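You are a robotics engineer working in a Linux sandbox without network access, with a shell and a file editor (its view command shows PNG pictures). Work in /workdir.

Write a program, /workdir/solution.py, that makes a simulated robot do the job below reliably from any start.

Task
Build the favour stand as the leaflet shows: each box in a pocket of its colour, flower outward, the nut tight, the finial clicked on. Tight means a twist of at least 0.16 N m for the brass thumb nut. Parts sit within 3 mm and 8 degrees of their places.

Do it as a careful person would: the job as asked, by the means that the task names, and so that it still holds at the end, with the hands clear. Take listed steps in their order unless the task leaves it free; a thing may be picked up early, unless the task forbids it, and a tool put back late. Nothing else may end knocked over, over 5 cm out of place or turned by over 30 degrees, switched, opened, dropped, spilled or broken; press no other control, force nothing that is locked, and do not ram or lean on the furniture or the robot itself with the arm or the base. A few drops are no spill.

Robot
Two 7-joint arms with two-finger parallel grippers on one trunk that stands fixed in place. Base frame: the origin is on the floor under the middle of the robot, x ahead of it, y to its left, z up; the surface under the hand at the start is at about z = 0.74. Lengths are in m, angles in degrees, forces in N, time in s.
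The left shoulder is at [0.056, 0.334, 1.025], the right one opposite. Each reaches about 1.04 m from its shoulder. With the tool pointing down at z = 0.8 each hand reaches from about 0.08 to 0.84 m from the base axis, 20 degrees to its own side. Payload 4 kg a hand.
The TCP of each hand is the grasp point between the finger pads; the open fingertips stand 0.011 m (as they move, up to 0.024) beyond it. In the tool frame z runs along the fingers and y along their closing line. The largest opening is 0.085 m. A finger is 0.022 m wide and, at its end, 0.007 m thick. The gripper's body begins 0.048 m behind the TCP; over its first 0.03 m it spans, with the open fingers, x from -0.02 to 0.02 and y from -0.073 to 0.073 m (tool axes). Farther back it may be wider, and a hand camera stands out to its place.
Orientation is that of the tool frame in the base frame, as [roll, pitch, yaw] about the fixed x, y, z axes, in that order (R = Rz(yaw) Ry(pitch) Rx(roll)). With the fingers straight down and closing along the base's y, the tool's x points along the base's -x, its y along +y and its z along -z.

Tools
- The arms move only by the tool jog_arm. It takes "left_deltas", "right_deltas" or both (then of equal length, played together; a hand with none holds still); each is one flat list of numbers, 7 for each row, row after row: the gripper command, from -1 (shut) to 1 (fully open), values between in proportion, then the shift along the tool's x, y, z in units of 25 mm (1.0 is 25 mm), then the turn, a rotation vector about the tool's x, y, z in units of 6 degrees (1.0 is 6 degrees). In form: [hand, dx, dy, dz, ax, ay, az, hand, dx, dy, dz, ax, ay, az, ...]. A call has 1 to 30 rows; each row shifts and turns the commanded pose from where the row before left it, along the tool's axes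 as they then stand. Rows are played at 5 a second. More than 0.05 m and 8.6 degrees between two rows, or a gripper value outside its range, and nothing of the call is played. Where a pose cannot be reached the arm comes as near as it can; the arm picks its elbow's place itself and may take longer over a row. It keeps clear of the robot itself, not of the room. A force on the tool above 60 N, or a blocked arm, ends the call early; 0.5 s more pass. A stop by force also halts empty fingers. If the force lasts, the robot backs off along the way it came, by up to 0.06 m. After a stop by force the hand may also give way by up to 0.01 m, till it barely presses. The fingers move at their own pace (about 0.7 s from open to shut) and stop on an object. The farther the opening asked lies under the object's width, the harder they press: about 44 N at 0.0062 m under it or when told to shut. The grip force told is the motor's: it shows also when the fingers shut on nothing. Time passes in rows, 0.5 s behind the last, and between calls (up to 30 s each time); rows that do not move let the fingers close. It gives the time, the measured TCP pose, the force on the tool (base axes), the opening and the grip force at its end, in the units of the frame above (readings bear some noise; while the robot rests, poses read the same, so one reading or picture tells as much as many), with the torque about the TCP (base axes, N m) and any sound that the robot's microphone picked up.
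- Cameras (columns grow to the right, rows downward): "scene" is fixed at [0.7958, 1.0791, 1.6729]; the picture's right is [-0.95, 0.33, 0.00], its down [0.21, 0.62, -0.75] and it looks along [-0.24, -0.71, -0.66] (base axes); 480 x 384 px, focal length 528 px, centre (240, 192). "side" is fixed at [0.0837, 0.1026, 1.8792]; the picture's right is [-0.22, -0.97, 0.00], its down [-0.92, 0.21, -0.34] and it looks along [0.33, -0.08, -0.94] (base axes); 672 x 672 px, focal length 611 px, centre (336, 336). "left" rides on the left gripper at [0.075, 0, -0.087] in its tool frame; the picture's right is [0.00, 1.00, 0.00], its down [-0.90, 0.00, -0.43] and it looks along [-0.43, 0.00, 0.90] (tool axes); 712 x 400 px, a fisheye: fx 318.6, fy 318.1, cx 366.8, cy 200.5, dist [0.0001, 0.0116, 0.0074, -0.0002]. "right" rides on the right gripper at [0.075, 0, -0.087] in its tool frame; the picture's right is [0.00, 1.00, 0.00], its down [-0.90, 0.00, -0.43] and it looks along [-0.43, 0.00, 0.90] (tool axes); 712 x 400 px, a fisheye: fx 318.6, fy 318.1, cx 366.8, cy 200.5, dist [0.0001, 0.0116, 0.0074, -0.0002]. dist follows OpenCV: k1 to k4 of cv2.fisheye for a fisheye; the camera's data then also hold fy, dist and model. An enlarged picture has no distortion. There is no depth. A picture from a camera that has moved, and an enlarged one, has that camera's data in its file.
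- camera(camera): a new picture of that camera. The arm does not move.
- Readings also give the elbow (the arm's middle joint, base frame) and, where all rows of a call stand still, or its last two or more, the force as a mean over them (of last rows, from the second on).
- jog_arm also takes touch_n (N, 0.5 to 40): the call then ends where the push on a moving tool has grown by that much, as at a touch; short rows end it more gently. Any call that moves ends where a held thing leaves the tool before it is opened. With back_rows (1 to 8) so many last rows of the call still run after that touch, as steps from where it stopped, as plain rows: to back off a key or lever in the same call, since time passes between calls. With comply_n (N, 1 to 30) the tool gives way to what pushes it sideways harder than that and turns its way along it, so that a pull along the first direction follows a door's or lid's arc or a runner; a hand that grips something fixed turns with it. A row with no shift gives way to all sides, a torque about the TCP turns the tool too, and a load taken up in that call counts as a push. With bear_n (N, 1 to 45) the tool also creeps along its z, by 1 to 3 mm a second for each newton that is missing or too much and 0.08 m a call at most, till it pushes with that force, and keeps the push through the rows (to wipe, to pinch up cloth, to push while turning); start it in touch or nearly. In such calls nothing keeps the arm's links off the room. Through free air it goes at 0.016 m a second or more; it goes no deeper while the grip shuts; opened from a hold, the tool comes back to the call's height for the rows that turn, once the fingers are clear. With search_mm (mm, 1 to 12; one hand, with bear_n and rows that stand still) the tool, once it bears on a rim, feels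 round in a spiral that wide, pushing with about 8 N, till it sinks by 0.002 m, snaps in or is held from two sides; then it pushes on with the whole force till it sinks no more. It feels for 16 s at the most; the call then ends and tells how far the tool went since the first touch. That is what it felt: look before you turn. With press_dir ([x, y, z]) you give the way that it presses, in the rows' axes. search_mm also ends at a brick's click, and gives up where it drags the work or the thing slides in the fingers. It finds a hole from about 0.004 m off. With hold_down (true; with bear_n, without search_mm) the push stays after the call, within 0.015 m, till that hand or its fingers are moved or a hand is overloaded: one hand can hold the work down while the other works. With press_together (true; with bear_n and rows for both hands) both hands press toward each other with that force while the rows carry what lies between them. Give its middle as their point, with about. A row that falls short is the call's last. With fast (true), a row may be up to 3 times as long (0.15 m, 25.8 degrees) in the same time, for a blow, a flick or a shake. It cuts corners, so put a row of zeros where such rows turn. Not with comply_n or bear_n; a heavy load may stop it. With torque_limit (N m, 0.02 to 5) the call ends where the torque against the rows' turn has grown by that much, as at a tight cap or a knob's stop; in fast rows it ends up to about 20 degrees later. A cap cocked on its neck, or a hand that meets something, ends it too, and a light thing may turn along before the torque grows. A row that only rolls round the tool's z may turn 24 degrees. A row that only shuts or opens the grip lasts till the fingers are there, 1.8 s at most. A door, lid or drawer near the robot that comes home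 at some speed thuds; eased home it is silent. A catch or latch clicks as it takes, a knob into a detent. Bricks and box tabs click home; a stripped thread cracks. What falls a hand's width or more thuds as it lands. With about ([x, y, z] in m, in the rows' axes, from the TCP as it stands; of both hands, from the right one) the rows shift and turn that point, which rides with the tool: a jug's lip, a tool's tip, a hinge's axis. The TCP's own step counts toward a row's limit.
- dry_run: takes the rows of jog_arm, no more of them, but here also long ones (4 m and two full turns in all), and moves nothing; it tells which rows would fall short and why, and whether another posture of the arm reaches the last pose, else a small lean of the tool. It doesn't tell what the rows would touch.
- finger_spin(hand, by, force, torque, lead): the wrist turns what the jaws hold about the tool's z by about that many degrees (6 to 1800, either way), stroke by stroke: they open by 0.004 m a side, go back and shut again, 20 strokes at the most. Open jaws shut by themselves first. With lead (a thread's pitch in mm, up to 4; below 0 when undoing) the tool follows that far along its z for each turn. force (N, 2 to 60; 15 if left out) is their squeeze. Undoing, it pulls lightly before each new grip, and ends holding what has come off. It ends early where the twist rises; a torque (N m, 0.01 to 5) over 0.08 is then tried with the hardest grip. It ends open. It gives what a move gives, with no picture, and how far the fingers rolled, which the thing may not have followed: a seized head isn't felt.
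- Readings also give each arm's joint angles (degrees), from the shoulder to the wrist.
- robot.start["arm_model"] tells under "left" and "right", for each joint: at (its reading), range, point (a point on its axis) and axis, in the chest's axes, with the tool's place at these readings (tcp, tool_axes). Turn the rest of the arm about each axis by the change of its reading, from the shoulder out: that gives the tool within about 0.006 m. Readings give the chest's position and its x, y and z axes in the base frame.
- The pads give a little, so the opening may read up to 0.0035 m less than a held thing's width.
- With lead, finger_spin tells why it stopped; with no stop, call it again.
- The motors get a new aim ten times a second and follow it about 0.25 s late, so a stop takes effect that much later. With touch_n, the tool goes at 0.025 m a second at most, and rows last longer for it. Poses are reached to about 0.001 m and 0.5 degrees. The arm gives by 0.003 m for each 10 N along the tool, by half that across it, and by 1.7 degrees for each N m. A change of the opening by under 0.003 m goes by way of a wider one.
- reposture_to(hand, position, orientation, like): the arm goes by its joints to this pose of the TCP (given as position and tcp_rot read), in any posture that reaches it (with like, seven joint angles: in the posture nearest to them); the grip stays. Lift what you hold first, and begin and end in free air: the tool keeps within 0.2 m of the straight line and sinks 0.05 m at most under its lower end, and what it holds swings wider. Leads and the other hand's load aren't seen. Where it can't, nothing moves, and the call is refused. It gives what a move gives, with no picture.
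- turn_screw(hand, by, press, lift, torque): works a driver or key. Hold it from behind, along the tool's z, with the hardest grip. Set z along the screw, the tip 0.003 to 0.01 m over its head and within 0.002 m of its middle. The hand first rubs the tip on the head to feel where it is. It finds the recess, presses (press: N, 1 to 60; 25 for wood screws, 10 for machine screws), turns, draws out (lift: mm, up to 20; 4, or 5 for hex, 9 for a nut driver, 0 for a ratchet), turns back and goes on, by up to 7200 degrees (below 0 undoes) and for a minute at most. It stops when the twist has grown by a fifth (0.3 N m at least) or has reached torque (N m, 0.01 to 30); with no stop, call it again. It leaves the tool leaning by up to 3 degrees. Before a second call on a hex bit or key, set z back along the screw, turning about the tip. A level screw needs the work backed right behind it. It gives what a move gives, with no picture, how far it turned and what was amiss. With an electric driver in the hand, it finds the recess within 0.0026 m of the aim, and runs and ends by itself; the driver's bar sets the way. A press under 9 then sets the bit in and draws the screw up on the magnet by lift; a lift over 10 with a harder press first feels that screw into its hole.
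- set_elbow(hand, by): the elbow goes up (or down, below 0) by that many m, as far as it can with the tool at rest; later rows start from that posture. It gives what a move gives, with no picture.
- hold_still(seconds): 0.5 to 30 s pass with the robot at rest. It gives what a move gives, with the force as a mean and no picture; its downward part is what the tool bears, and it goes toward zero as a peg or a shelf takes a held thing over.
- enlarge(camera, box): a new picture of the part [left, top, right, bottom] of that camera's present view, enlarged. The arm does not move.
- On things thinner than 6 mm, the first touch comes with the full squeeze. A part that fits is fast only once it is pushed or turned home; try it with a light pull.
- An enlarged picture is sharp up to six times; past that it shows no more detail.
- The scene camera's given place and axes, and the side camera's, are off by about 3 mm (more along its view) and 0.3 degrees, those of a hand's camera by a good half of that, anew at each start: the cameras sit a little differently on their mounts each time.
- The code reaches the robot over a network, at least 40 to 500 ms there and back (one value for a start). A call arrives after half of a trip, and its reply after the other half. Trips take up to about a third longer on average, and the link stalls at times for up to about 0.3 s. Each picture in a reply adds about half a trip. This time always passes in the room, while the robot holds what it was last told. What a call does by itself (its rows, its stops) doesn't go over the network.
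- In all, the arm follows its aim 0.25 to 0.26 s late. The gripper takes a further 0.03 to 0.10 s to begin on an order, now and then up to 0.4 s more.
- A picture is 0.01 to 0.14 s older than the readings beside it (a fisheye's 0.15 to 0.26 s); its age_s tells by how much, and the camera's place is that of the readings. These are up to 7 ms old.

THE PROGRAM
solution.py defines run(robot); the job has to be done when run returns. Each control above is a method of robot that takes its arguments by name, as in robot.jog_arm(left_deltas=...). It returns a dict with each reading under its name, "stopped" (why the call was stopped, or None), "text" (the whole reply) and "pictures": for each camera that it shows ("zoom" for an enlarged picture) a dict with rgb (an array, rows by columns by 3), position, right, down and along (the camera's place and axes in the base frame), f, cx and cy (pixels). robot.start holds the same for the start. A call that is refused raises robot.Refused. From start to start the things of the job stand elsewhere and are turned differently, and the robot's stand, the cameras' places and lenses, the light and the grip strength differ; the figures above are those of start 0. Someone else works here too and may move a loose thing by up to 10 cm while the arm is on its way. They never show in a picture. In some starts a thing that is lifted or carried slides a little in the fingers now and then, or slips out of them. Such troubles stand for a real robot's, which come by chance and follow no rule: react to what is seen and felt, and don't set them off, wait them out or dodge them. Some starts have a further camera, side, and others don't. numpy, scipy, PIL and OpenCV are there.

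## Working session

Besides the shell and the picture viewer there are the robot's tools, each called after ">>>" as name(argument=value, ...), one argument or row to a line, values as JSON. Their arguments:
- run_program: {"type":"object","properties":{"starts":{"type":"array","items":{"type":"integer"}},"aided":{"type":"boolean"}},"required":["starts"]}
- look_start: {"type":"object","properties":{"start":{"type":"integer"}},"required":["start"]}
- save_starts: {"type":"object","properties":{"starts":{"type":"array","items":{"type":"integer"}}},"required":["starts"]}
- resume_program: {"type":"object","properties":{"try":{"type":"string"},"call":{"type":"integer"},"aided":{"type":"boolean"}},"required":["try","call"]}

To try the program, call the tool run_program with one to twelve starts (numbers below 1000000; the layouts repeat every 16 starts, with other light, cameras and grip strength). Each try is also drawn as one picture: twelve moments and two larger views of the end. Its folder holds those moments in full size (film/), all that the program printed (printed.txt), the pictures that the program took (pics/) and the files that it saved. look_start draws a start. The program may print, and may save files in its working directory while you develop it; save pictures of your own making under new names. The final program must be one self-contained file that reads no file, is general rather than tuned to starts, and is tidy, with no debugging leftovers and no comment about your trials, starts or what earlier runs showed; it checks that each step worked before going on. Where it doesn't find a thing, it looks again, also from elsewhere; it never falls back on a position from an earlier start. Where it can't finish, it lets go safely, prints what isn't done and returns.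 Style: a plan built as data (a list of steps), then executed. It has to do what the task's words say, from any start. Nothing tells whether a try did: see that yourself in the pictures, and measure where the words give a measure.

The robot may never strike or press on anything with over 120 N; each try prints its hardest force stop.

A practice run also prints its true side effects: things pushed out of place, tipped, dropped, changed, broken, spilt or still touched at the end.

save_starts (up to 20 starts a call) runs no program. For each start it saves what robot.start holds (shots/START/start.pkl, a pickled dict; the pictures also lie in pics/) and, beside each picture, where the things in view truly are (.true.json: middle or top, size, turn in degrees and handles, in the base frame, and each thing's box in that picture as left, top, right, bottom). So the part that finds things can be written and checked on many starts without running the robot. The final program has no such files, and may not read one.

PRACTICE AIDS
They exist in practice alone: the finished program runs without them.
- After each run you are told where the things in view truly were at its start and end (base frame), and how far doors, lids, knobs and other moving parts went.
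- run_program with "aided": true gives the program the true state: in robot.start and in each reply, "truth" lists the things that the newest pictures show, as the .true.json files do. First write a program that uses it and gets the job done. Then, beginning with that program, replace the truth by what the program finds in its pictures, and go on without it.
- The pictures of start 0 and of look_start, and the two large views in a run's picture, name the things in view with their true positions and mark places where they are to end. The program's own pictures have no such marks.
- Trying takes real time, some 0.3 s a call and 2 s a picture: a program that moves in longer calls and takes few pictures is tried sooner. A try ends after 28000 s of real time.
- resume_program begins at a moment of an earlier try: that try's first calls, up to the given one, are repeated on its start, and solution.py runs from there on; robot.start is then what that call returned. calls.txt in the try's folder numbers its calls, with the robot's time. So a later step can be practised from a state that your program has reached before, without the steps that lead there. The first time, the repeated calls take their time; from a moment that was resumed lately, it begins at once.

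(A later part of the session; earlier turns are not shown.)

```bash
cd /workdir && ls && wc -l src/* && cat tmp/i1.py && ls runs | tail -5
```

```text
dev
pics
runs
shots
solution.py
src
start0
tmp
  129 src/10_frames.py
  263 src/20_parts.py
  255 src/30_vision.py
  267 src/35_finding.py
  239 src/40_arm.py
  132 src/50_planning.py
  617 src/60_job.py
 1902 total
from data import *
d='017_start1'
z=zload(d,229); T=state_things(z)
for t in T: t.built=True
V=[mkview(zload(d,i)) for i in range(229,241)]
r=fit(T,V,[],T[0].pose,(.003,.003,1e-5),(.001,.001,3)); print(r.support,r.count,r.motion@T[0].pose[:,3],T[0].pose[:3,3])
for t in T: t.pose=r.motion@t.pose
for t in T[1:]:
    o=[x for x in T if x is not t]
    r=fit([t],V,o,frame(t.middle),[.002]*3,[4]*3); s=Thing(t.kind,r.motion@t.pose)
    print(t.kind.name,round(r.support,2),r.count,((s.middle-t.middle)*1e3).round(1),s.middle.round(4),face_flower(s,V,o) if isinstance(t.kind,Box) else '', colour_share(t,V,o))
for i,zz in ((206,0.161),(208,0.155)):
    z=zload(d,i); T=state_things(z); nut=[t for t in T if t.kind is NUT][0]; v=mkview(z)
    for dz in (-0.003,0,0.003,0.006):
        g=Thing(NUT,T[0].pose@shift(z=zz+dz))
        s,a=refit(g,[v],[t for t in T if t is not nut],(.0005,.0005,.004),(1,1,8)); print(i,dz,(apply(inv(T[0].pose),s.pose[:3,3])*1e3).round(1),round(a,2))
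for i in (204,207,223):
    z=zload(d,i); T=state_things(z); B=[t for t in T if t.built]; r=fit(B,[mkview(z)],[t for t in T if not t.built],T[0].pose,(.002,.002,1e-5),(.001,.001,2),COARSE[1:]); print(i,round(r.support,2),r.count,(r.motion@T[0].pose)[:3,3].round(4))
015_start0
015_start1
015_start3
016_start0
017_start1
```

```bash
cd /workdir && cat src/60_job*
```

```text
# ---------------------------------------------------------------------------- the job

# Where the parts of a kind go: their poses on the parent part; how far above them they first meet
# what they fit into; from how far above they are brought down; and how far above they may be let go.
Seating = namedtuple("Seating", "kind parent seats mouth rise slack")

# Survey poses of the left hand: offset from the board's middle, height, and forward tilt.
SURVEY = [((-0.05, 0.44), 1.05, 5), ((0.11, 0.42), 1.05, 25), ((0.1, 0.27), 1.07, 45),
          ((0.04, 0.08), 1.07, 50), ((-0.03, 0.16), 1.05, 10)]
TIGHT = 0.21  # N m, with a margin over what the task asks for
NUT_HOME = 0.155  # the height of the tightened nut on the base


def looking_down(x, y, z, tilt):
    return shift(x, y, z) @ turn("z", 180) @ DOWN @ turn("y", tilt)


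def furniture(board):
    """The table and what stands round it, placed by the board."""
    far, high = 2.0, (0.5, 2.0)
    around = [block((-far, far), (-far, far), (0.5, TABLE_TOP)),
              block(*np.outer(BOARD_HALF + 0.004, (-1, 1)), (0.7, BOARD_TOP)),
              block((-far, far), (-far, -0.68), high),
              block((0.59, far), (-far, far), high),
              block((-0.1, far), (0.7, far), (0.5, 0.95)),
              block((0.32, far), (0.34, far), (1.05, 2.0)),
              block((0.32, far), (-far, -0.34), (1.05, 2.0))]
    return [solid.at(frame(board)) for solid in around]


def leaflet_solid(pose):
    """The room that the leaflet and its prop take up."""
    height = 0.27
    side = [(-0.01, 0), (0.2, 0), (LEAFLET_LEAN * height - 0.01, height), (0.2, height)]
    return Solid([(x, y, TABLE_TOP + z) for x, z in side for y in (-0.235, 0.235)]).at(pose)


def misfit(thing, seat):
    """How far a thing is from a seat, in metres and in degrees."""
    kind, poses = thing.kind, [thing.pose @ flip for flip in thing.kind.flips]
    if kind.is_round:
        tilt = min(angle(pose[:3, 2], seat[:3, 2]) for pose in poses)
    else:
        tilt = min(norm(rotation_between(thing.pose @ yaw, seat)) for yaw in kind.turns)
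    return norm(thing.middle - apply(seat, kind.middle)), tilt


def is_seated(thing, seat):
    distance, tilt = misfit(thing, seat)
    return distance < (0.005 if thing.kind.is_round else 0.003) and tilt < 7  # the rod centres round parts


class Job:
    def __init__(self, robot):
        self.link = Link(robot)
        self.arms = [Arm(self.link, "left"), Arm(self.link, "right")]
        self.trunk = [block((-0.1, 0.17), (-0.48, 0.48), (0.5, 0.747)),
                      block((0.02, 0.1), (-0.04, 0.04), (0.7, 2.0))]
        self.trunk += [lathe((0.05, 0.7), (0.05, 1.06), count=8).at(frame(arm.shoulder * [1, 1, 0]))
                       for arm in self.arms]
        # Till the room has been seen, the hands stay high and near.
        self.room = [block((-2, 2), (-2, 2), (0.5, 0.94)), block((0.7, 2), (-2, 2), (0.5, 2)),
                     block((-2, 2), (-2, -0.58), (0.5, 2))]
        self.board, self.things, self.parking_room = None, [], {}
        self.up_to_date, self.twist = False, 0.0

    # -- what is where

    def built(self, kind=None):
        return [thing for thing in self.things if thing.built and kind in (None, thing.kind)]

    def loose(self, kind=None):
        return [thing for thing in self.things if not thing.built and kind in (None, thing.kind)]

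    def others(self, *things):
        return [thing for thing in self.things if thing not in things]

    def obstacles(self, arm, *ignored):
        """All that an arm has to keep clear of, with the other arm parked."""
        things = [solid for thing in self.others(arm.load, *ignored) for solid in thing.solids]
        return self.room + self.trunk + things + self.parking_room[self.other(arm).name]

    def other(self, arm):
        return self.arms[arm is self.arms[0]]

    def free_seats(self, seating):
        seats = [self.built(seating.parent)[0].pose @ seat for seat in seating.seats]
        return [seat for seat in seats
                if all(misfit(thing, seat)[0] > 0.02 for thing in self.built(seating.kind))]

    # -- getting about

    def travel(self, arm, way, solids=None):
        if solids is None:
            self.park(self.other(arm))
            solids = self.obstacles(arm)
        goal = arm.exact(way.joints, way.pose)
        for stop in route(arm, goal, solids)[:-1]:
            arm.swing(stop)
        arm.swing(goal, way.pose)

    def visit(self, arm, pose):
        """Takes a hand to a pose, if it can get there."""
        way = reach(arm, [pose], arm.width, self.obstacles(arm))
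        if way:
            self.travel(arm, way)
        return way

    def park(self, arm):
        if not arm.parked:
            solids = self.room + self.trunk + self.other(arm).solids
            solids += [solid for thing in self.others(arm.load) for solid in thing.solids]
            pose = looking_down(0.36, 0.36 * arm.side, 1.07, 25)
            self.travel(arm, reach(arm, [pose], arm.width, self.room), solids)
            arm.parked, self.parking_room[arm.name] = True, arm.solids

    # -- looking

    def snapshot(self, arm, *zoom):
        view = arm.look(*zoom)
        view.screen += arm.load.solids if arm.load else []
        return view

    def first_look(self):
        """Parks the hands, and learns the cameras' white and where the table stands."""
        views = []
        for arm in sorted(self.arms, key=lambda arm: -abs(arm.pose[1, 3])):
            self.park(arm)
            own = [arm.first_view, arm.look()]
            balance_white(own)
            views += own
        self.board = find_board(views)
        self.room = furniture(self.board) + [block((self.board[0] + 0.26, 2), (-2, 2), (0.5, 1.02))]

    def sweep(self, offset):
        """Wide views of the whole table from both hands."""
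        views = []
        for arm in sorted(self.arms, key=lambda arm: arm.parked):
            for (x, y), z, tilt in SURVEY:
                x, y = self.board[:2] + offset + [x, y * arm.side]
                if self.visit(arm, looking_down(x, y, z, tilt)):
                    if not arm.load and arm.opening < OPEN:
                        arm.grip(OPEN)
                    views.append(self.snapshot(arm))
            self.park(arm)
            views.append(self.snapshot(arm))
        return views

    def circle_stand(self, arm):
        """Close views of the stand, with the camera on different sides of it."""
        centre, views = self.built(BASE)[0].pose[:3, 3], []
        x, y = (centre - arm.shoulder)[:2]
        lean = turn("z", np.degrees(np.arctan2(y, x))) @ turn("y", -np.clip(100 * np.hypot(x, y) - 50, 0, 25))
        for roll in (260, 180, 100):
            pose = frame(centre + [0, 0, 0.035]) @ lean @ turn("z", roll) @ DOWN @ shift(z=-0.235)
            if self.visit(arm, pose):
                views.append(self.snapshot(arm, centre + [0, 0, 0.02], 0.14))
        return views

    def fit_stand(self, parts, views, play, reaches=COARSE):
        """Fits parts of the stand as one body that slides on the board."""
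        return fit(parts, views, self.others(*parts), parts[0].pose,
                   (play, play, 1e-5), (0.001, 0.001, 1000 * play), reaches)

    def find_stand(self, views):
        """Finds the base, and moves along with it what has been built on it."""
        stand = self.built()
        if stand:
            result = self.fit_stand(stand, views, 0.003)
            if result.support > 0.65:
                self.move_stand(result.motion)
                return True
        base = find_plate(BASE, views, [], [BOARD_TOP])
        if base and stand:
            pose = min((base.pose @ yaw for yaw in BASE.turns),
                       key=lambda pose: norm(rotation_between(pose, stand[0].pose)))
            pose[2, 3] = stand[0].pose[2, 3]
            self.move_stand(pose @ inv(stand[0].pose))
            self.move_stand(self.fit_stand(stand, views, 0.005).motion)
        elif base:
            base.built, self.things = True, [base]
            calibrate(base, views + [view for arm in self.arms[::-1] for view in self.circle_stand(arm)])
        return base is not None

    def move_stand(self, motion):
        for thing in self.built():
            thing.pose = motion @ thing.pose

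    def survey(self):
        """Finds everything anew, looking from other places while something is missing."""
        if self.up_to_date:
            return
        if self.board is None:
            self.first_look()
        views, held = [], [arm.load for arm in self.arms if arm.load]
        for offset in ((0, 0), (0.05, 0.07), (-0.06, -0.07)):
            views = views[-12:] + self.sweep(offset)
            if not self.things:
                for arm in self.arms:
                    balance_white([view for view in views if view.camera is arm.camera])
                self.board = find_board(views)
                self.room = furniture(self.board) + [leaflet_solid(find_leaflet(views, self.board))]
            if self.find_stand(views):
                stand = [thing for thing in self.built() if not self.is_gone(thing, views)]
                area = [block((-0.21, 0.5), (-0.69, 0.69), (0, 0.87)).at(frame(self.board)),
                        lathe((0.03, 0), (0.03, 0.2)).at(stand[0].pose)]
                self.things = stand + held + find_parts(views, stand + held, area)
                self.up_to_date = True
                if len(self.things) == sum(KIT.values()):
                    return
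        if not self.up_to_date:
            raise Unfinished("the base was not found")

    def is_gone(self, thing, views):
        if isinstance(thing.kind, Plate):
            return False
        share = colour_share(thing, views, self.others(thing))
        return share is not None and share < 0.2

    def follow_stand(self, view, parent=BASE):
        """Checks on the stand in a close view, and follows it if it has shifted a little."""
        stand = self.built()
        if parent is TIER:
            stand = self.built(TIER) + self.built(PINK)
        result = self.fit_stand(stand, [view], 0.002, COARSE[1:])
        if result.count >= 24:
            if result.support < 0.5:
                raise Surprise("the stand is not where it was")
            for thing in self.built():
                turns_along = parent is BASE or thing in stand
                moved = result.motion if turns_along else frame(
                    apply(result.motion, stand[0].middle) - stand[0].middle)
                thing.pose = moved @ thing.pose

    def check_neighbours(self, thing, view):
        for other in self.loose():
            if other is not thing and norm(other.middle - thing.middle) < 0.2 and self.is_gone(other, [view]):
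                raise Surprise(f"a {other.kind.name} is not where it was")

    def check_load(self, arm, view):
        """Measures how the part sits in the fingers; gives False if it is not made out."""
        seen, agreed = find_in_hand(arm.load, arm.pose, view, self.others(arm.load))
        if agreed > 0.5:
            arm.load.pose, arm.hold = seen.pose, inv(arm.pose) @ seen.pose
        return agreed > 0.5

    # -- choosing

    def picks(self, thing, grasps):
        found = []
        for arm in self.arms:
            obstacles = self.obstacles(arm, thing)
            found += filter(None, (plan_pick(arm, thing, grasp, obstacles) for grasp in grasps))
        return found

    def endings(self, seating, seat, *ignored):
        """For each arm and grasp that can bring a part to the seat, what that costs."""
        kind, costs = seating.kind, {}
        for arm in self.arms:
            obstacles = self.obstacles(arm, *ignored)
            for grasp in kind.grasps:
                place = plan_place(arm, inv(grasp.pose), grasp.width,
                                   [seat @ yaw for yaw in kind.turns], seating.rise, obstacles)
                if place:
                    costs[arm, id(grasp)] = place.cost + 2 * arm.parked
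        return costs

    def free_spots(self, thing):
        """Places on the board with room round them, the handiest first."""
        half = BOARD_HALF - (0.086 if thing.kind is TIER else 0.045)
        spots = grid(np.linspace(-half[0], half[0], 7), np.linspace(-half[1], half[1], 21), BOARD_TOP)
        spots = spots.reshape(-1, 3) + self.board
        solids = [solid for other in self.others(thing) for solid in other.solids]
        room = gaps(spots[:, None] + [0, 0, 0.008], solids, 0.2).min(1) - thing.kind.radius
        cost = norm(spots[:, :2] - [0.42, 0], axis=1) + 4 * (0.06 - room).clip(min=0)
        return [spots[index] for index in np.argsort(cost) if room[index] > 0.02]

    def plan_relay(self, thing, picks, wanted):
        """A pick, and a place on the board from which one of the wanted grasps can take over.

        Failing that, a place where the thing at least lies in a better way.
        """
        kind, fallback = thing.kind, None
        obstacles = {arm: self.obstacles(arm, thing) for arm in self.arms}
        takers = [(arm, grasp) for arm in self.arms for grasp in kind.grasps if (arm, id(grasp)) in wanted]
        takers.sort(key=lambda taker: taker[1].cost + wanted[taker[0], id(taker[1])])
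        for rest, spot in itertools.product(kind.rests, self.free_spots(thing)[:12]):
            lying = shift(z=-apply(rest, kind.skin)[:, 2].min()) @ rest
            lying = frame(-apply(lying, kind.middle) * [1, 1, 0]) @ lying
            options = []
            for yaw, pick in itertools.product(yaws(30), sorted(picks, key=lambda pick: pick.cost)[:6]):
                target = frame(spot) @ yaw @ lying
                place = plan_lay(pick.arm, inv(pick.grasp.pose), pick.grasp.width, target, obstacles[pick.arm])
                if place:
                    options.append((pick.cost + place.cost, pick, target))
            for _, pick, target in sorted(options, key=lambda option: option[0]):
                fallback = fallback or (pick, target)
                if not takers or any(plan_pick(arm, Thing(kind, target), grasp, obstacles[arm])
                                     for arm, grasp in takers[:4]):
                    return pick, target
            if fallback and rest is not kind.rests[0]:
                break
        return fallback

    def choose(self, seating):
        """The next pick for a seating, with either its seat or a place on the board."""
        things = self.loose(seating.kind)
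        if not things:
            raise Unfinished(f"no {seating.kind.name} was found")
        picks = {thing: self.picks(thing, thing.kind.grasps) for thing in things}
        astray = [thing for thing in things if norm(thing.middle[:2] - self.built(BASE)[0].middle[:2]) < 0.15]
        direct, wanted = [], {}
        for seat in self.free_seats(seating):
            endings = self.endings(seating, seat, *astray)
            wanted.update(endings)
            options = [(pick.cost + endings[pick.arm, id(pick.grasp)], pick, seat)
                       for thing in astray or things for pick in picks[thing]
                       if (pick.arm, id(pick.grasp)) in endings]
            if options:
                direct.append(min(options, key=lambda option: option[0]))
        if direct:  # the hardest seat first, while there is still a choice of parts
            _, pick, seat = max(direct, key=lambda option: option[0])
            return pick, seat, True
        for thing in sorted(things, key=lambda thing: min([pick.cost for pick in picks[thing]] + [np.inf])):
            picks[thing] = picks[thing] or self.picks(thing, thing.kind.rough_grasps)
            relay = picks[thing] and wanted and self.plan_relay(thing, picks[thing], wanted)
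            if relay:
                return (*relay, False)
        # Something is in the way: move the nearest loose thing aside.
        focus = things[0].middle if wanted else self.free_seats(seating)[0][:3, 3]
        for thing in sorted(self.loose(), key=lambda thing: norm(thing.middle - focus)):
            if (thing is not things[0] or not wanted) and norm(thing.middle - focus) < 0.15:
                relay = self.plan_relay(thing, self.picks(thing, thing.kind.grasps), {})
                if relay:
                    return (*relay, False)
        raise Surprise(f"no way was found to bring the {seating.kind.name} to its place")

    # -- handling

    def pick_up(self, pick):
        """Takes up a part; gives False if a close look calls for another plan."""
        arm, thing, kind = pick.arm, pick.thing, pick.thing.kind
        self.travel(arm, pick.reach)
        arm.grip(pick.opening)
        wide = arm.look()
        self.check_neighbours(thing, wide)
        views = [wide] if isinstance(kind, (Box, Plate)) else [arm.look(thing.middle, kind.radius + 0.015)]
        others = self.others(thing)
        seen, agreed = refit(Thing(kind, thing.pose @ pick.symmetry), views, others,
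                             (0.004, 0.004, 0.001), (3, 3, 8))
        if agreed < 0.6:
            raise Surprise(f"the {kind.name} is not where it was")
        seen = settle(seen, agreed, views, others)[0]
        same = not isinstance(kind, Box) or face_flower(seen, views, others)
        thing.pose, tool = seen.pose, seen.pose @ pick.grasp.pose
        if not same or not reach(arm, [tool @ BACK_OFF, tool], pick.opening, self.obstacles(arm, thing)):
            return False
        arm.glide(tool @ shift(z=-0.04))
        if arm.glide(tool, touch_n=5)["stopped"]:
            arm.glide(arm.pose @ BACK_OFF)
            raise Surprise(f"the fingers met something beside the {kind.name}")
        arm.grip(pick.grasp.width - kind.squeeze)
        if not arm.gripping or abs(arm.width - pick.grasp.width) > 0.004:
            arm.grip(pick.opening)
            arm.glide(arm.pose @ BACK_OFF)
            raise Surprise(f"the fingers did not close on the {kind.name} as expected")
        # The pads have centred the part between them.
        error = inv(tool) @ arm.pose
        arm.load, arm.hold = thing, shift(-error[0, 3], 0, -error[2, 3]) @ inv(pick.grasp.pose)
        base = self.built(BASE)[0].pose
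        on_rod = norm((thing.middle - base[:3, 3])[:2]) < 0.015
        rise = max(0.06, on_rod * (base[2, 3] + STUD_TOP + 0.02 - thing.pose[2, 3]))
        arm.glide(shift(z=rise) @ arm.pose)
        return True

    def let_go(self, arm):
        arm.load = None
        arm.grip(arm.width + 0.011)
        arm.glide(arm.pose @ BACK_OFF)

    def set_aside(self, arm, target=None):
        """Sets the load down on the board."""
        thing = arm.load
        place = target is not None and plan_lay(arm, arm.hold, arm.width, target, self.obstacles(arm))
        if not place:
            grasp = Grasp(inv(arm.hold), arm.width, 0)
            relay = self.plan_relay(thing, [Pick(0, arm, thing, None, grasp, None, None)], {})
            place = relay and plan_lay(arm, arm.hold, arm.width, relay[1], self.obstacles(arm))
        if place:
            self.travel(arm, place.reach)
            self.check_load(arm, arm.look())
        else:
            self.park(arm)
        depth = apply(arm.pose, arm.skin)[:, 2].min() - TABLE_TOP + 0.003
        goal = shift(z=-depth) @ arm.aim
        if place and norm(rotation_between(thing.pose, place.target)) < 25:
            goal = shift(z=-0.012) @ place.target @ inv(arm.hold)
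        arm.glide(goal, slow=0.018, touch_n=3)
        self.let_go(arm)

    def seat_load(self, arm, seating, seat):
        """Brings the load to a seat and lowers it home; gives False if it would not go."""
        kind, thing, parent = seating.kind, arm.load, self.built(seating.parent)[0]
        place = plan_place(arm, arm.hold, arm.width, [seat @ yaw for yaw in kind.turns],
                           seating.rise, self.obstacles(arm))
        if not place:
            return False
        on_parent = inv(parent.pose) @ place.target
        self.travel(arm, place.reach)
        for _ in range(3):
            view = arm.look()
            self.follow_stand(view, seating.parent)
            if not isinstance(kind, Box):
                view = arm.look(thing.middle, kind.radius + 0.012)
            target = parent.pose @ on_parent
            if not (self.check_load(arm, view) and norm(rotation_between(thing.pose, target)) < 30
                    and plan_place(arm, arm.hold, arm.width, [target], seating.rise, self.obstacles(arm))):
                return False
            above = shift(z=seating.rise) @ target @ inv(arm.hold)
            arm.glide(above)
            if self.lower(arm, seating, target):
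                return True
            arm.glide(shift(z=(above - arm.pose)[2, 3]) @ arm.pose)
        return False

    def lower(self, arm, seating, target):
        """Lowers the load, feeling for the way in if it stops short of its seat."""
        def height():
            return arm.load.pose[2, 3] - target[2, 3]

        def is_stopped_above(level, slow):
            return arm.glide(shift(z=level) @ target @ inv(arm.hold), slow=slow, touch_n=4)["stopped"]

        if seating.mouth > 0.015 and is_stopped_above(seating.mouth - 0.006, 0.012):
            arm.feel_in(6)
            if height() > seating.mouth - 0.003:
                return False
            target = shift(*(arm.load.pose - target)[:2, 3]) @ target
        if seating.kind is FINIAL:
            clicks = self.link.clicks
            is_stopped_above(-0.003, 0.016)
            if self.link.clicks == clicks:
                arm.feel_in(12)
            return self.link.clicks > clicks or self.resists_pull(arm)
        is_stopped_above(-0.004, 0.014)
        return height() < seating.slack

    def resists_pull(self, arm):
        step = [*(0.0003 * arm.pose[2, :3]), 0, 0, 0]
        return bool(arm.jog([step] * 20, touch_n=2.5)["stopped"]) and arm.read("contact_force")[2] < -1

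    def confirm(self, arm, thing, seating):
        """Looks whether a part that has been let go sits in its seat."""
        kind = thing.kind
        seat = min(self.free_seats(seating), key=lambda seat: misfit(thing, seat)[0])
        view = arm.look() if isinstance(kind, (Box, Plate)) else arm.look(thing.middle, kind.radius + 0.015)
        guess = Thing(kind, shift(*(seat - thing.pose)[:3, 3]) @ thing.pose, built=True)
        play = ((0.002, 0.002, 0.001), (3, 3, 4)) if isinstance(kind, Box) else ((0.0007, 0.0007, 0.001), (1, 1, 4))
        seen, agreed = refit(guess, [view], self.others(thing), *play, COARSE[1:])
        if agreed > 0.5 and is_seated(seen, seat):
            thing.pose, thing.built = seen.pose, True
        elif kind is FINIAL:  # it has been heard or felt to hold
            thing.built = True
        else:
            raise Surprise(f"the {kind.name} does not sit in its place")

    # -- the steps

    def put(self, seating):
        """Fills all seats of a seating."""
        for _ in range(6 * len(seating.seats)):
            for seat, thing in itertools.product(self.free_seats(seating), self.loose(seating.kind)):
                held = any(arm.load is thing for arm in self.arms)
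                thing.built |= is_seated(thing, seat) and not held and seating.kind is not FINIAL
            if not self.free_seats(seating):
                return
            arm = next((arm for arm in self.arms if arm.load), None)
            if arm:
                self.set_aside(arm)
                continue
            pick, target, is_seat = self.choose(seating)
            if not self.pick_up(pick):
                continue
            if not is_seat:
                self.set_aside(pick.arm, target)
            elif self.seat_load(pick.arm, seating, target):
                self.let_go(pick.arm)
                self.confirm(pick.arm, pick.thing, seating)
            else:
                self.set_aside(pick.arm)
                raise Surprise(f"the {seating.kind.name} did not go in")
        raise Unfinished(f"the {seating.kind.name} would not go into its place")

    def tighten(self):
        """Spins the nut down with the fingers, then measures its twist."""
        if self.twist >= TIGHT:
            return
        nut, base, grasp = self.built(NUT)[0], self.built(BASE)[0], NUT.grasps[0]
        height = max(nut.middle[2] - NUT.middle[2] - base.pose[2, 3], NUT_HOME)
        targets = [base.pose @ shift(z=height) @ yaw for yaw in NUT.turns]
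        places = [(plan_place(arm, inv(grasp.pose), 0.04, targets, 0.04, self.obstacles(arm, nut)), arm)
                  for arm in self.arms]
        place, arm = min((pair for pair in places if pair[0]), default=(None, None),
                         key=lambda pair: pair[0].cost + 5 * pair[1].parked)
        if not place:
            raise Surprise("no hand gets at the nut")
        on_base = inv(base.pose) @ place.target
        self.travel(arm, place.reach)
        arm.grip(0.045)
        self.follow_stand(arm.look())
        unloaded = arm.torque()
        if arm.glide(base.pose @ on_base @ grasp.pose, touch_n=5)["stopped"]:
            raise Surprise("the fingers met something beside the nut")
        if height > NUT_HOME + 0.004:  # a first half turn under a light push starts the thread
            arm.grip(grasp.width - 0.003)
            rows = int(np.clip((arm.joints[6] + 165) / 12, 1, 15))
            arm.jog([[0, 0, 0, 0, 0, 12]] * rows, bear_n=4, torque_limit=0.1)
        for _ in range(5):
            if arm.act("finger_spin", hand=arm.name, by=1800, lead=1, torque=TIGHT)["stopped"]:
                break
        arm.grip(0)
        for _ in range(4):
            arm.jog([[0, 0, 0, 0, 0, 0.15]] * 30, torque_limit=max(TIGHT + 0.03 - self.twist, 0.08))
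            self.twist = arm.torque() - unloaded
            if self.twist >= TIGHT:
                break
        arm.grip(0.045)
        arm.glide(arm.pose @ BACK_OFF)
        home = base.pose @ shift(z=NUT_HOME)
        seen, agreed = refit(Thing(NUT, home), [arm.look(home[:3, 3], 0.035)], self.others(nut),
                             (0.0005, 0.0005, 0.004), (1, 1, 1))
        nut.pose = seen.pose
        if agreed < 0.5 or abs(nut.middle[2] - NUT.middle[2] - home[2, 3]) > 0.003 or self.twist < TIGHT:
            self.twist = 0.0
            raise Surprise("the nut is not down and tight")
        print(f"The nut holds a twist of {self.twist:.2f} N m.")

    def inspect(self):
        """Looks over the finished stand from all sides; this leaves the hands parked."""
        views = self.sweep((0, 0))
        self.find_stand(views)
        for seating in SEATINGS:
            seats = [self.built(seating.parent)[0].pose @ seat for seat in seating.seats]
            for box in self.built(seating.kind):
                seen, agreed = refit(box, views, self.others(box), [0.002] * 3, [4] * 3)
                face_flower(seen, views, self.others(box))
                box.built = agreed > 0.5 and any(is_seated(seen, seat) for seat in seats)
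        for thing in self.built(FINIAL):
            thing.built = not self.is_gone(thing, views)
        if self.loose():
            raise Surprise(f"a {self.loose()[0].kind.name} does not sit in its place")

    def recover(self):
        """Takes empty hands up and away from the work after a surprise."""
        self.up_to_date = False
        for arm in self.arms:
            if not arm.parked and arm.pose[2, 3] < 0.97:
                arm.glide(shift(z=0.04) @ arm.pose)

    def give_up(self):
        """Puts down what is held and takes the hands clear, as far as that can be done."""
        for arm in self.arms:
            try:
                if arm.load:
                    self.set_aside(arm)
                self.park(arm)
            except (Surprise, Unfinished) as trouble:
                print(f"While clearing up: {trouble}.")


def in_pockets(kind, plate):
    return Seating(kind, plate, [pose for colour, pose in plate.pockets if colour == kind.colour],
                   mouth=0.006, rise=0.065, slack=0.0025)


def on_rod(kind, height, meets):
    return Seating(kind, BASE, [shift(z=height)], mouth=meets - height, rise=STUD_TOP + 0.02 - height,
                   slack=0.005 if kind is NUT else 0.012)


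SEATINGS = [in_pockets(BLUE, BASE), in_pockets(MINT, BASE), in_pockets(PINK, TIER)]
Step = namedtuple("Step", "words action arguments", defaults=[()])
PLAN = [
    Step("find the base and the parts", Job.survey),
    Step("four blue boxes in the blue pockets", Job.put, [SEATINGS[0]]),
    Step("four mint boxes in the mint pockets", Job.put, [SEATINGS[1]]),
    Step("the long pillar on the rod", Job.put, [on_rod(PILLAR, 0.014, SHOULDER)]),
    Step("the upper tier on the rod", Job.put, [on_rod(TIER, 0.089, SHOULDER)]),
    Step("the short collar on the rod", Job.put, [on_rod(COLLAR, 0.115, SHOULDER)]),
    Step("the nut on the stud", Job.put, [on_rod(NUT, 0.161, STUD_TOP)]),
    Step("the nut tight", Job.tighten),
    Step("four pink boxes in the pink pockets", Job.put, [SEATINGS[2]]),
    Step("the finial clicked on", Job.put, [on_rod(FINIAL, 0.172, STUD_TOP)]),
    Step("a last look, and the hands clear", Job.inspect),
]
SETBACKS = 12


def run(robot):
    """Works through the plan. After a surprise it starts over; steps that are done pass at once."""
    job, done = Job(robot), 0
    for setback in range(SETBACKS):
        try:
            if setback:
                job.recover()
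            for index, step in enumerate(PLAN):
                step.action(job, *step.arguments)
                done = max(done, index + 1)
            print("The favour stand is built.")
            return
        except Surprise as surprise:
            print(f"Looking again: {surprise}.")
        except Unfinished as trouble:
            print(f"Cannot go on: {trouble}.")
            break
    job.give_up()
    print("Not done: " + "; ".join(step.words for step in PLAN[done:]) + ".")
```

```bash
cd /workdir && cat src/10_frames.py src/20_parts.py
```

```text
"""Builds the favour stand as its leaflet shows.

The hand cameras survey the table, and models of the parts are fitted to the pictures. For each
step of PLAN a planner picks a part, an arm and a grasp that are free of collisions. The part is
looked at before it is gripped, in the hand and once it is seated; whatever turns out otherwise
than expected is looked for and done again.

Lengths are in metres and angles in degrees; a pose is a 4 x 4 matrix in the robot's base frame.
"""
import itertools
from collections import namedtuple
from dataclasses import dataclass
from functools import lru_cache
from operator import itemgetter

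import cv2
import numpy as np
from numpy.linalg import inv, norm
from scipy.ndimage import maximum_filter
from scipy.spatial import ConvexHull
from scipy.spatial.transform import Rotation


class Surprise(Exception):
    """Things are not as they were believed to be: look again and retry."""


class Unfinished(Exception):
    """The job cannot be carried on."""


# ---------------------------------------------------------------------------- geometry

def unit(vectors):
    return vectors / (norm(vectors, axis=-1, keepdims=True) + 1e-12)


def ramp(values, low, high):
    return np.clip((values - low) / (high - low), 0, 1)


def frame(position=(0, 0, 0), rotation=np.eye(3)):
    pose = np.eye(4)
    pose[:3, :3], pose[:3, 3] = rotation, position
    return pose


def shift(x=0.0, y=0.0, z=0.0):
    return frame((x, y, z))


def turn(axis, degrees):
    return frame(rotation=Rotation.from_euler(axis, degrees, degrees=True).as_matrix())


def twist(step):
    """The pose for a shift and a rotation vector (in radians)."""
    return frame(step[:3], Rotation.from_rotvec(step[3:6]).as_matrix())


def apply(pose, points):
    return np.asarray(points) @ pose[:3, :3].T + pose[:3, 3]


def angle(a, b):
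    return np.degrees(np.arccos(np.clip(np.dot(unit(a), unit(b)), -1, 1)))


def rotation_between(a, b):
    """The rotation vector, in degrees and in the axes of pose a, that turns it into pose b."""
    return Rotation.from_matrix(a[:3, :3].T @ b[:3, :3]).as_rotvec(degrees=True)


def circle(radius, z, count=24):
    around = np.arange(count) * 2 * np.pi / count
    return np.column_stack([radius * np.cos(around), radius * np.sin(around), np.full(count, z)])


class Solid:
    """A convex body, given by its corners."""

    def __init__(self, corners, planes=None):
        self.corners = np.asarray(corners, float)
        if planes is None:
            planes = np.unique(ConvexHull(self.corners).equations.round(6), axis=0)
        self.planes = planes
        self.centre = (self.corners.min(0) + self.corners.max(0)) / 2
        self.half = self.corners.max(0) - self.centre
        self.radius = norm(self.corners - self.centre, axis=1).max()

    def at(self, pose):
        normals = self.planes[:, :3] @ pose[:3, :3].T
        offsets = self.planes[:, 3] - normals @ pose[:3, 3]
        return Solid(apply(pose, self.corners), np.column_stack([normals, offsets]))

    def distance(self, points):
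        """At least how far the points lie outside."""
        to_faces = (points @ self.planes[:, :3].T + self.planes[:, 3]).max(-1)
        to_bounds = norm((abs(points - self.centre) - self.half).clip(min=0), axis=-1)
        return np.where(to_faces > 0, np.maximum(to_faces, to_bounds), to_faces)

    def hides(self, eye, points, margin):
        """Which of the points it hides from the eye, if it is grown by the margin."""
        rate = (points - eye) @ self.planes[:, :3].T + 1e-12
        crossing = (margin - self.planes[:, 3] - self.planes[:, :3] @ eye) / rate
        enter = np.where(rate < 0, crossing, 0).max(-1).clip(min=0)
        return enter < np.where(rate > 0, crossing, 1).min(-1).clip(max=1)

    def skin(self, spacing=0.012):
        """Points spread over the surface."""
        points = []
        for a, b, c in self.corners[ConvexHull(self.corners).simplices]:
            n = int(np.ceil(max(norm(b - a), norm(c - a), norm(c - b)) / spacing * 2))
            points += [a + (i * (b - a) + j * (c - a)) / n
                       for i in range(n + 1) for j in range(n + 1 - i)]
        points = np.array(points)
        kept = np.unique(np.round(points / spacing), axis=0, return_index=True)[1]
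        return np.vstack([self.corners, points[kept]])


def block(x, y, z):
    return Solid(list(itertools.product(x, y, z)))


def lathe(*profile, count=24):
    """A body of revolution from (radius, height) pairs."""
    return Solid(np.vstack([circle(radius, z, count) for radius, z in profile]))


# ---------------------------------------------------------------------------- the gripper

DOWN = np.diag([-1.0, 1, -1, 1])
OPEN = 0.085


def fingertip(opening):
    """How far the fingertips stand beyond the TCP."""
    return np.sqrt(0.057 ** 2 - (opening / 2 - 0.0055) ** 2) - 0.033


@lru_cache(maxsize=None)
def fingers(opening):
    half, tip = opening / 2, fingertip(opening)
    knuckle = block((-0.014, 0.014), (half, half + 0.033), (tip - 0.055, tip - 0.041))
    links = block((-0.02, 0.02), (0.01, half + 0.031), (-0.09, -0.07))
    finger = [block((-0.011, 0.011), (half, half + 0.007), (tip - 0.041, tip)),
              block((-0.0075, 0.0075), (half, half + 0.014), (tip - 0.041, tip - 0.007)),
              Solid(np.vstack([knuckle.corners, links.corners]))]
    palm = block((-0.02, 0.02), (-0.042, 0.042), (-0.095, -0.048))
    return finger + [solid.at(turn("z", 180)) for solid in finger] + [palm]


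@lru_cache(maxsize=None)
def hand_skin(opening):
    housings = [lathe((0.04, -0.16), (0.04, -0.095), count=12),
                block((-0.056, -0.03), (-0.016, 0.016), (-0.123, -0.08)),
                block((0.03, 0.098), (-0.014, 0.014), (-0.125, -0.082)),
                block((0.03, 0.08), (-0.046, 0.046), (-0.175, -0.138))]
    return np.vstack([solid.skin() for solid in fingers(opening) + housings])


# The tool's pose in the part's frame, the part's width there, and how little the grasp is liked.
Grasp = namedtuple("Grasp", "pose width cost")


def grasp(point, beyond, width, pitch, side=np.eye(4), cost=0.0):
    """A grasp from above whose fingertips end that far beyond a point of the part.

    A positive pitch brings the camera over the part; side turns the whole grasp.
    """
    approach = shift(*point) @ side @ DOWN @ turn("y", pitch)
    return Grasp(approach @ shift(z=beyond - fingertip(width)), width, cost)


# ---------------------------------------------------------------------------- the parts

# Points on edges that a camera can see, with each edge's direction and its outer side.
# On the inner side the picture shows the given colour.
Edges = namedtuple("Edges", "colour points tangents outward")


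def only(edges, chosen):
    return Edges(edges.colour, *(array[chosen] for array in edges[1:]))


def outline(colour, solid, eye, count=28):
    rays = solid.corners - eye
    axis = unit(solid.centre - eye)
    across = np.linalg.svd(axis[None])[2][1:]
    flat = (rays @ across.T) / (rays @ axis)[:, None]
    hull = cv2.convexHull(flat.astype(np.float32) * 1000, returnPoints=False).ravel()
    hull = np.append(hull, hull[0])
    run = np.append(0, np.cumsum(norm(np.diff(flat[hull], axis=0), axis=1)))
    place = np.interp((np.arange(count) + 0.5) / count * run[-1], run, np.arange(len(run)))
    side, part = place.astype(int), place[:, None] % 1
    first, last = solid.corners[hull[side]], solid.corners[hull[side + 1]]
    points = first + part * (last - first)
    return Edges(colour, points, unit(last - first), points - solid.centre)


def rim(colour, radius, z, count=20):
    """The edge of a hole, with the colour round it."""
    inward = -circle(1, 0, count)
    return Edges(colour, circle(radius, z, count), np.cross([0, 0, 1], inward), inward)


def rectangle(colour, pose, half, eye, lip=(0, 0)):
    """The edges of a flat rectangle, or of a lip (out, up) round it where that hides them."""
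    eye, sides = apply(inv(pose), eye), []
    for index, outward in enumerate(circle(1, 0, 4)):
        tangent, reach = np.cross([0, 0, 1], outward), half[index % 2]
        middle = outward * reach
        if (eye @ outward - reach) * lip[1] > eye[2] * lip[0]:
            middle = outward * (reach + lip[0]) + [0, 0, lip[1]]
        sides += [(middle + tangent * half[1 - index % 2] * along, tangent, outward)
                  for along in (-0.6, -0.2, 0.2, 0.6)]
    points, tangents, outward = np.array(sides).transpose(1, 0, 2) @ pose[:3, :3].T
    return Edges(colour, points + pose[:3, 3], tangents, outward)


def yaws(step):
    return [turn("z", degrees) for degrees in range(0, 360, step)]


class Kind:
    """A kind of part. Its frame has the origin under its middle and z up, as it is built in."""

    turns = [np.eye(4)]  # turns about its z that leave it the same
    flips = [np.eye(4)]  # other turns that leave it the same
    rests = [np.eye(4)]  # the ways in which it can lie, the best first
    rough_grasps = []    # good enough to move it about, but not to seat it
    squeeze = 0.01       # how far under its width the fingers are sent
    is_round = False

    def __init__(self, name, colour, solids):
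        self.name, self.colour, self.solids = name, colour, solids
        self.patches = [(colour, solid) for solid in solids]
        self.skin = np.vstack([solid.skin() for solid in solids])
        self.height = self.skin[:, 2].max()
        self.middle = np.array([0, 0, self.height / 2])
        self.radius = norm(self.skin - self.middle, axis=1).max()

    def edges(self, eye):
        found = []
        for solid in self.solids:
            edges = outline(self.colour, solid, eye)
            free = np.ones(len(edges.points), bool)
            for other in self.solids:
                if other is not solid:
                    free &= ~other.hides(eye, 2 * edges.points - eye, 0.0005)
            found.append(only(edges, free))
        return found


class Box(Kind):
    """A prism whose ridge runs along y; its flower is on the slope that faces x."""

    squeeze = 0.0033
    rests = [np.eye(4), turn("y", 110), turn("x", 90)]
    flower = shift(0.0085, 0, 0.023) @ turn("y", 70)
    lip = block((-0.0195, 0.0195), (-0.0255, 0.0255), (0, 0.0035))

    def __init__(self, colour):
        corners = [(x * sign, y, z) for x, z in ((0.017, 0), (0.0003, 0.046))
                   for sign in (-1, 1) for y in (-0.023, 0.023)]
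        super().__init__(f"{colour} box", colour, [Solid(corners)])
        self.grasps = [grasp((0, 0, 0.023), 0.009, 0.046, pitch, side, abs(pitch) / 10)
                       for side in yaws(180)
                       for pitch in (0, 8, -8, -11, 14, -14, 23, -23, 33, -33, 45)]
        self.grasps += [grasp((0, 0, 0.0135), 0, 0.046, pitch, side, 8)
                        for side in yaws(180) for pitch in (-70, -55, 55, 70)]
        # Across the slopes, where the fingertips' lowest corners touch.
        self.rough_grasps = [grasp((0, 0, 0.008 + 0.008 * abs(np.sin(np.radians(pitch)))), 0,
                                   0.0282 + 0.002 * abs(np.sin(np.radians(pitch))), pitch, side, 12)
                             for side in yaws(90)[1::2] for pitch in (0, 20, -20, 35, -35, 50, -50)]


class Tube(Kind):
    turns, is_round, squeeze = yaws(20), True, 0.0045
    rests = [np.eye(4), turn("y", 90)]
    bore, chamfer = 0.00925, 0.001

    def __init__(self, name, length):
        super().__init__(name, "wood", [lathe((0.016, 0), (0.016, length), count=32)])
        self.flips = [np.eye(4), shift(z=length) @ turn("y", 180)]
        # With the first grasp the camera looks down the bore.
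        self.grasps = [grasp((0, 0, length - 0.012), beyond, 0.032, pitch, cost=cost)
                       for pitch, beyond, cost in ((41, 0.011, 0), (62, 0.006, 4), (0, 0.011, 6))]

    def edges(self, eye):
        found = super().edges(eye)
        near, far = sorted((self.chamfer, self.height - self.chamfer), key=lambda z: abs(z - eye[2]))
        if unit(eye - [0, 0, near])[2] * np.sign(near - far) > 0.25:
            mouth, way_out = rim("wood", self.bore, near), rim("dark", self.bore, far, 32)
            rays = way_out.points - eye
            at_mouth = eye + rays * (near - eye[2]) / rays[:, 2:]
            found += [mouth, only(way_out, norm(at_mouth[:, :2], axis=1) < self.bore - 0.001)]
        return found


class Nut(Kind):
    turns, is_round = yaws(30), True
    flips = [np.eye(4), shift(z=0.01) @ turn("y", 180)]
    rests = [np.eye(4), turn("y", 90) @ turn("z", 15)]

    def __init__(self):
        super().__init__("nut", "brass", [lathe((0.0148, 0), (0.0153, 0.0006), (0.0153, 0.0094),
                                                (0.0148, 0.01), count=12)])
        self.grasps = [grasp((0, 0, tip), 0, 0.0296, pitch, turn("z", 15), pitch / 4)
                       for tip, pitch in ((0.0025, 0), (0.0065, 22))]

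    def edges(self, eye):
        """Its sides mirror what is round them, so the edge of the end face is used as well."""
        outward = apply(turn("z", 15), circle(1, 0, 12))
        face = Edges("brass", 0.0145 * outward + [0, 0, self.height * (eye[2] > 0)],
                     np.cross([0, 0, 1], outward), outward)
        return super().edges(eye) + [only(face, outward @ eye > 0.025)]


class Finial(Kind):
    turns, is_round = yaws(20), True
    rests = [np.eye(4), turn("y", 80), turn("y", 110), turn("y", 150)]

    def __init__(self):
        neck = lathe((0.0088, 0), (0.0088, 0.012))
        head = lathe((0.0095, 0.011), (0.0127, 0.0155), (0.0128, 0.023), (0.008, 0.0275),
                     (0.002, 0.0305))
        super().__init__("finial", "pink", [neck, head])
        self.grasps = [grasp((0, 0, 0.019), beyond, 0.025, pitch, cost=pitch / 8)
                       for pitch, beyond in ((0, 0.009), (22, 0.007), (45, 0.004), (62, 0.003))]


class Plate(Kind):
    """A white disc with a ring of coloured pockets."""

    turns = yaws(90)

    def __init__(self, name, colours, ring, floor, solids):
        super().__init__(name, "white", solids)
        self.floor = floor
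        self.pockets = [(colour, yaw @ shift(ring, 0, floor))
                        for colour, yaw in zip(colours, yaws(360 // len(colours)))]
        patch = block((-0.017, 0.017), (-0.023, 0.023), (-0.0005, 0))
        self.patches = [(colour, patch.at(pose)) for colour, pose in self.pockets]

    def edges(self, eye):
        return [rectangle(colour, pose, (0.017, 0.023), eye, lip=(0.0015, 0.0035))
                for colour, pose in self.pockets]


class Tier(Plate):
    def __init__(self):
        hub = lathe((0.015, 0), (0.015, 0.026))
        super().__init__("upper tier", ["pink"] * 4, 0.056, 0.006,
                         [lathe((0.084, 0), (0.084, 0.006)), hub])
        self.grasps = [grasp((0, 0, 0.019), 0.003, 0.03, pitch, side, abs(pitch - 38) / 5)
                       for pitch in (38, 0) for side in yaws(15)[:6]]


BLUE, MINT, PINK = Box("blue"), Box("mint"), Box("pink")
PILLAR, COLLAR = Tube("long pillar", 0.075), Tube("short collar", 0.04)
TIER, NUT, FINIAL = Tier(), Nut(), Finial()
SHOULDER, STUD_TOP = 0.152, 0.1805  # heights on the base's rod
BASE = Plate("base", ["blue", "mint"] * 4, 0.103, 0.014,
             [lathe((0.131, 0), (0.131, 0.014)), block((-0.006, 0.006), (-0.006, 0.006), (0, STUD_TOP))])
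KIT = {BASE: 1, TIER: 1, BLUE: 4, MINT: 4, PINK: 4, FINIAL: 1, NUT: 1, PILLAR: 1, COLLAR: 1}


@dataclass(eq=False)
class Thing:
    """A part as it is believed to lie."""

    kind: Kind
    pose: np.ndarray
    built: bool = False

    @property
    def middle(self):
        return apply(self.pose, self.kind.middle)

    @property
    def solids(self):
        return [solid.at(self.pose) for solid in self.kind.solids]

    @property
    def screen(self):
        """What hides some of its own edges: a plate's rod or hub, or the lip of a box's pocket."""
        if isinstance(self.kind, Plate):
            return self.solids[1:]
        return [Box.lip.at(self.pose)] if self.built and isinstance(self.kind, Box) else []
```

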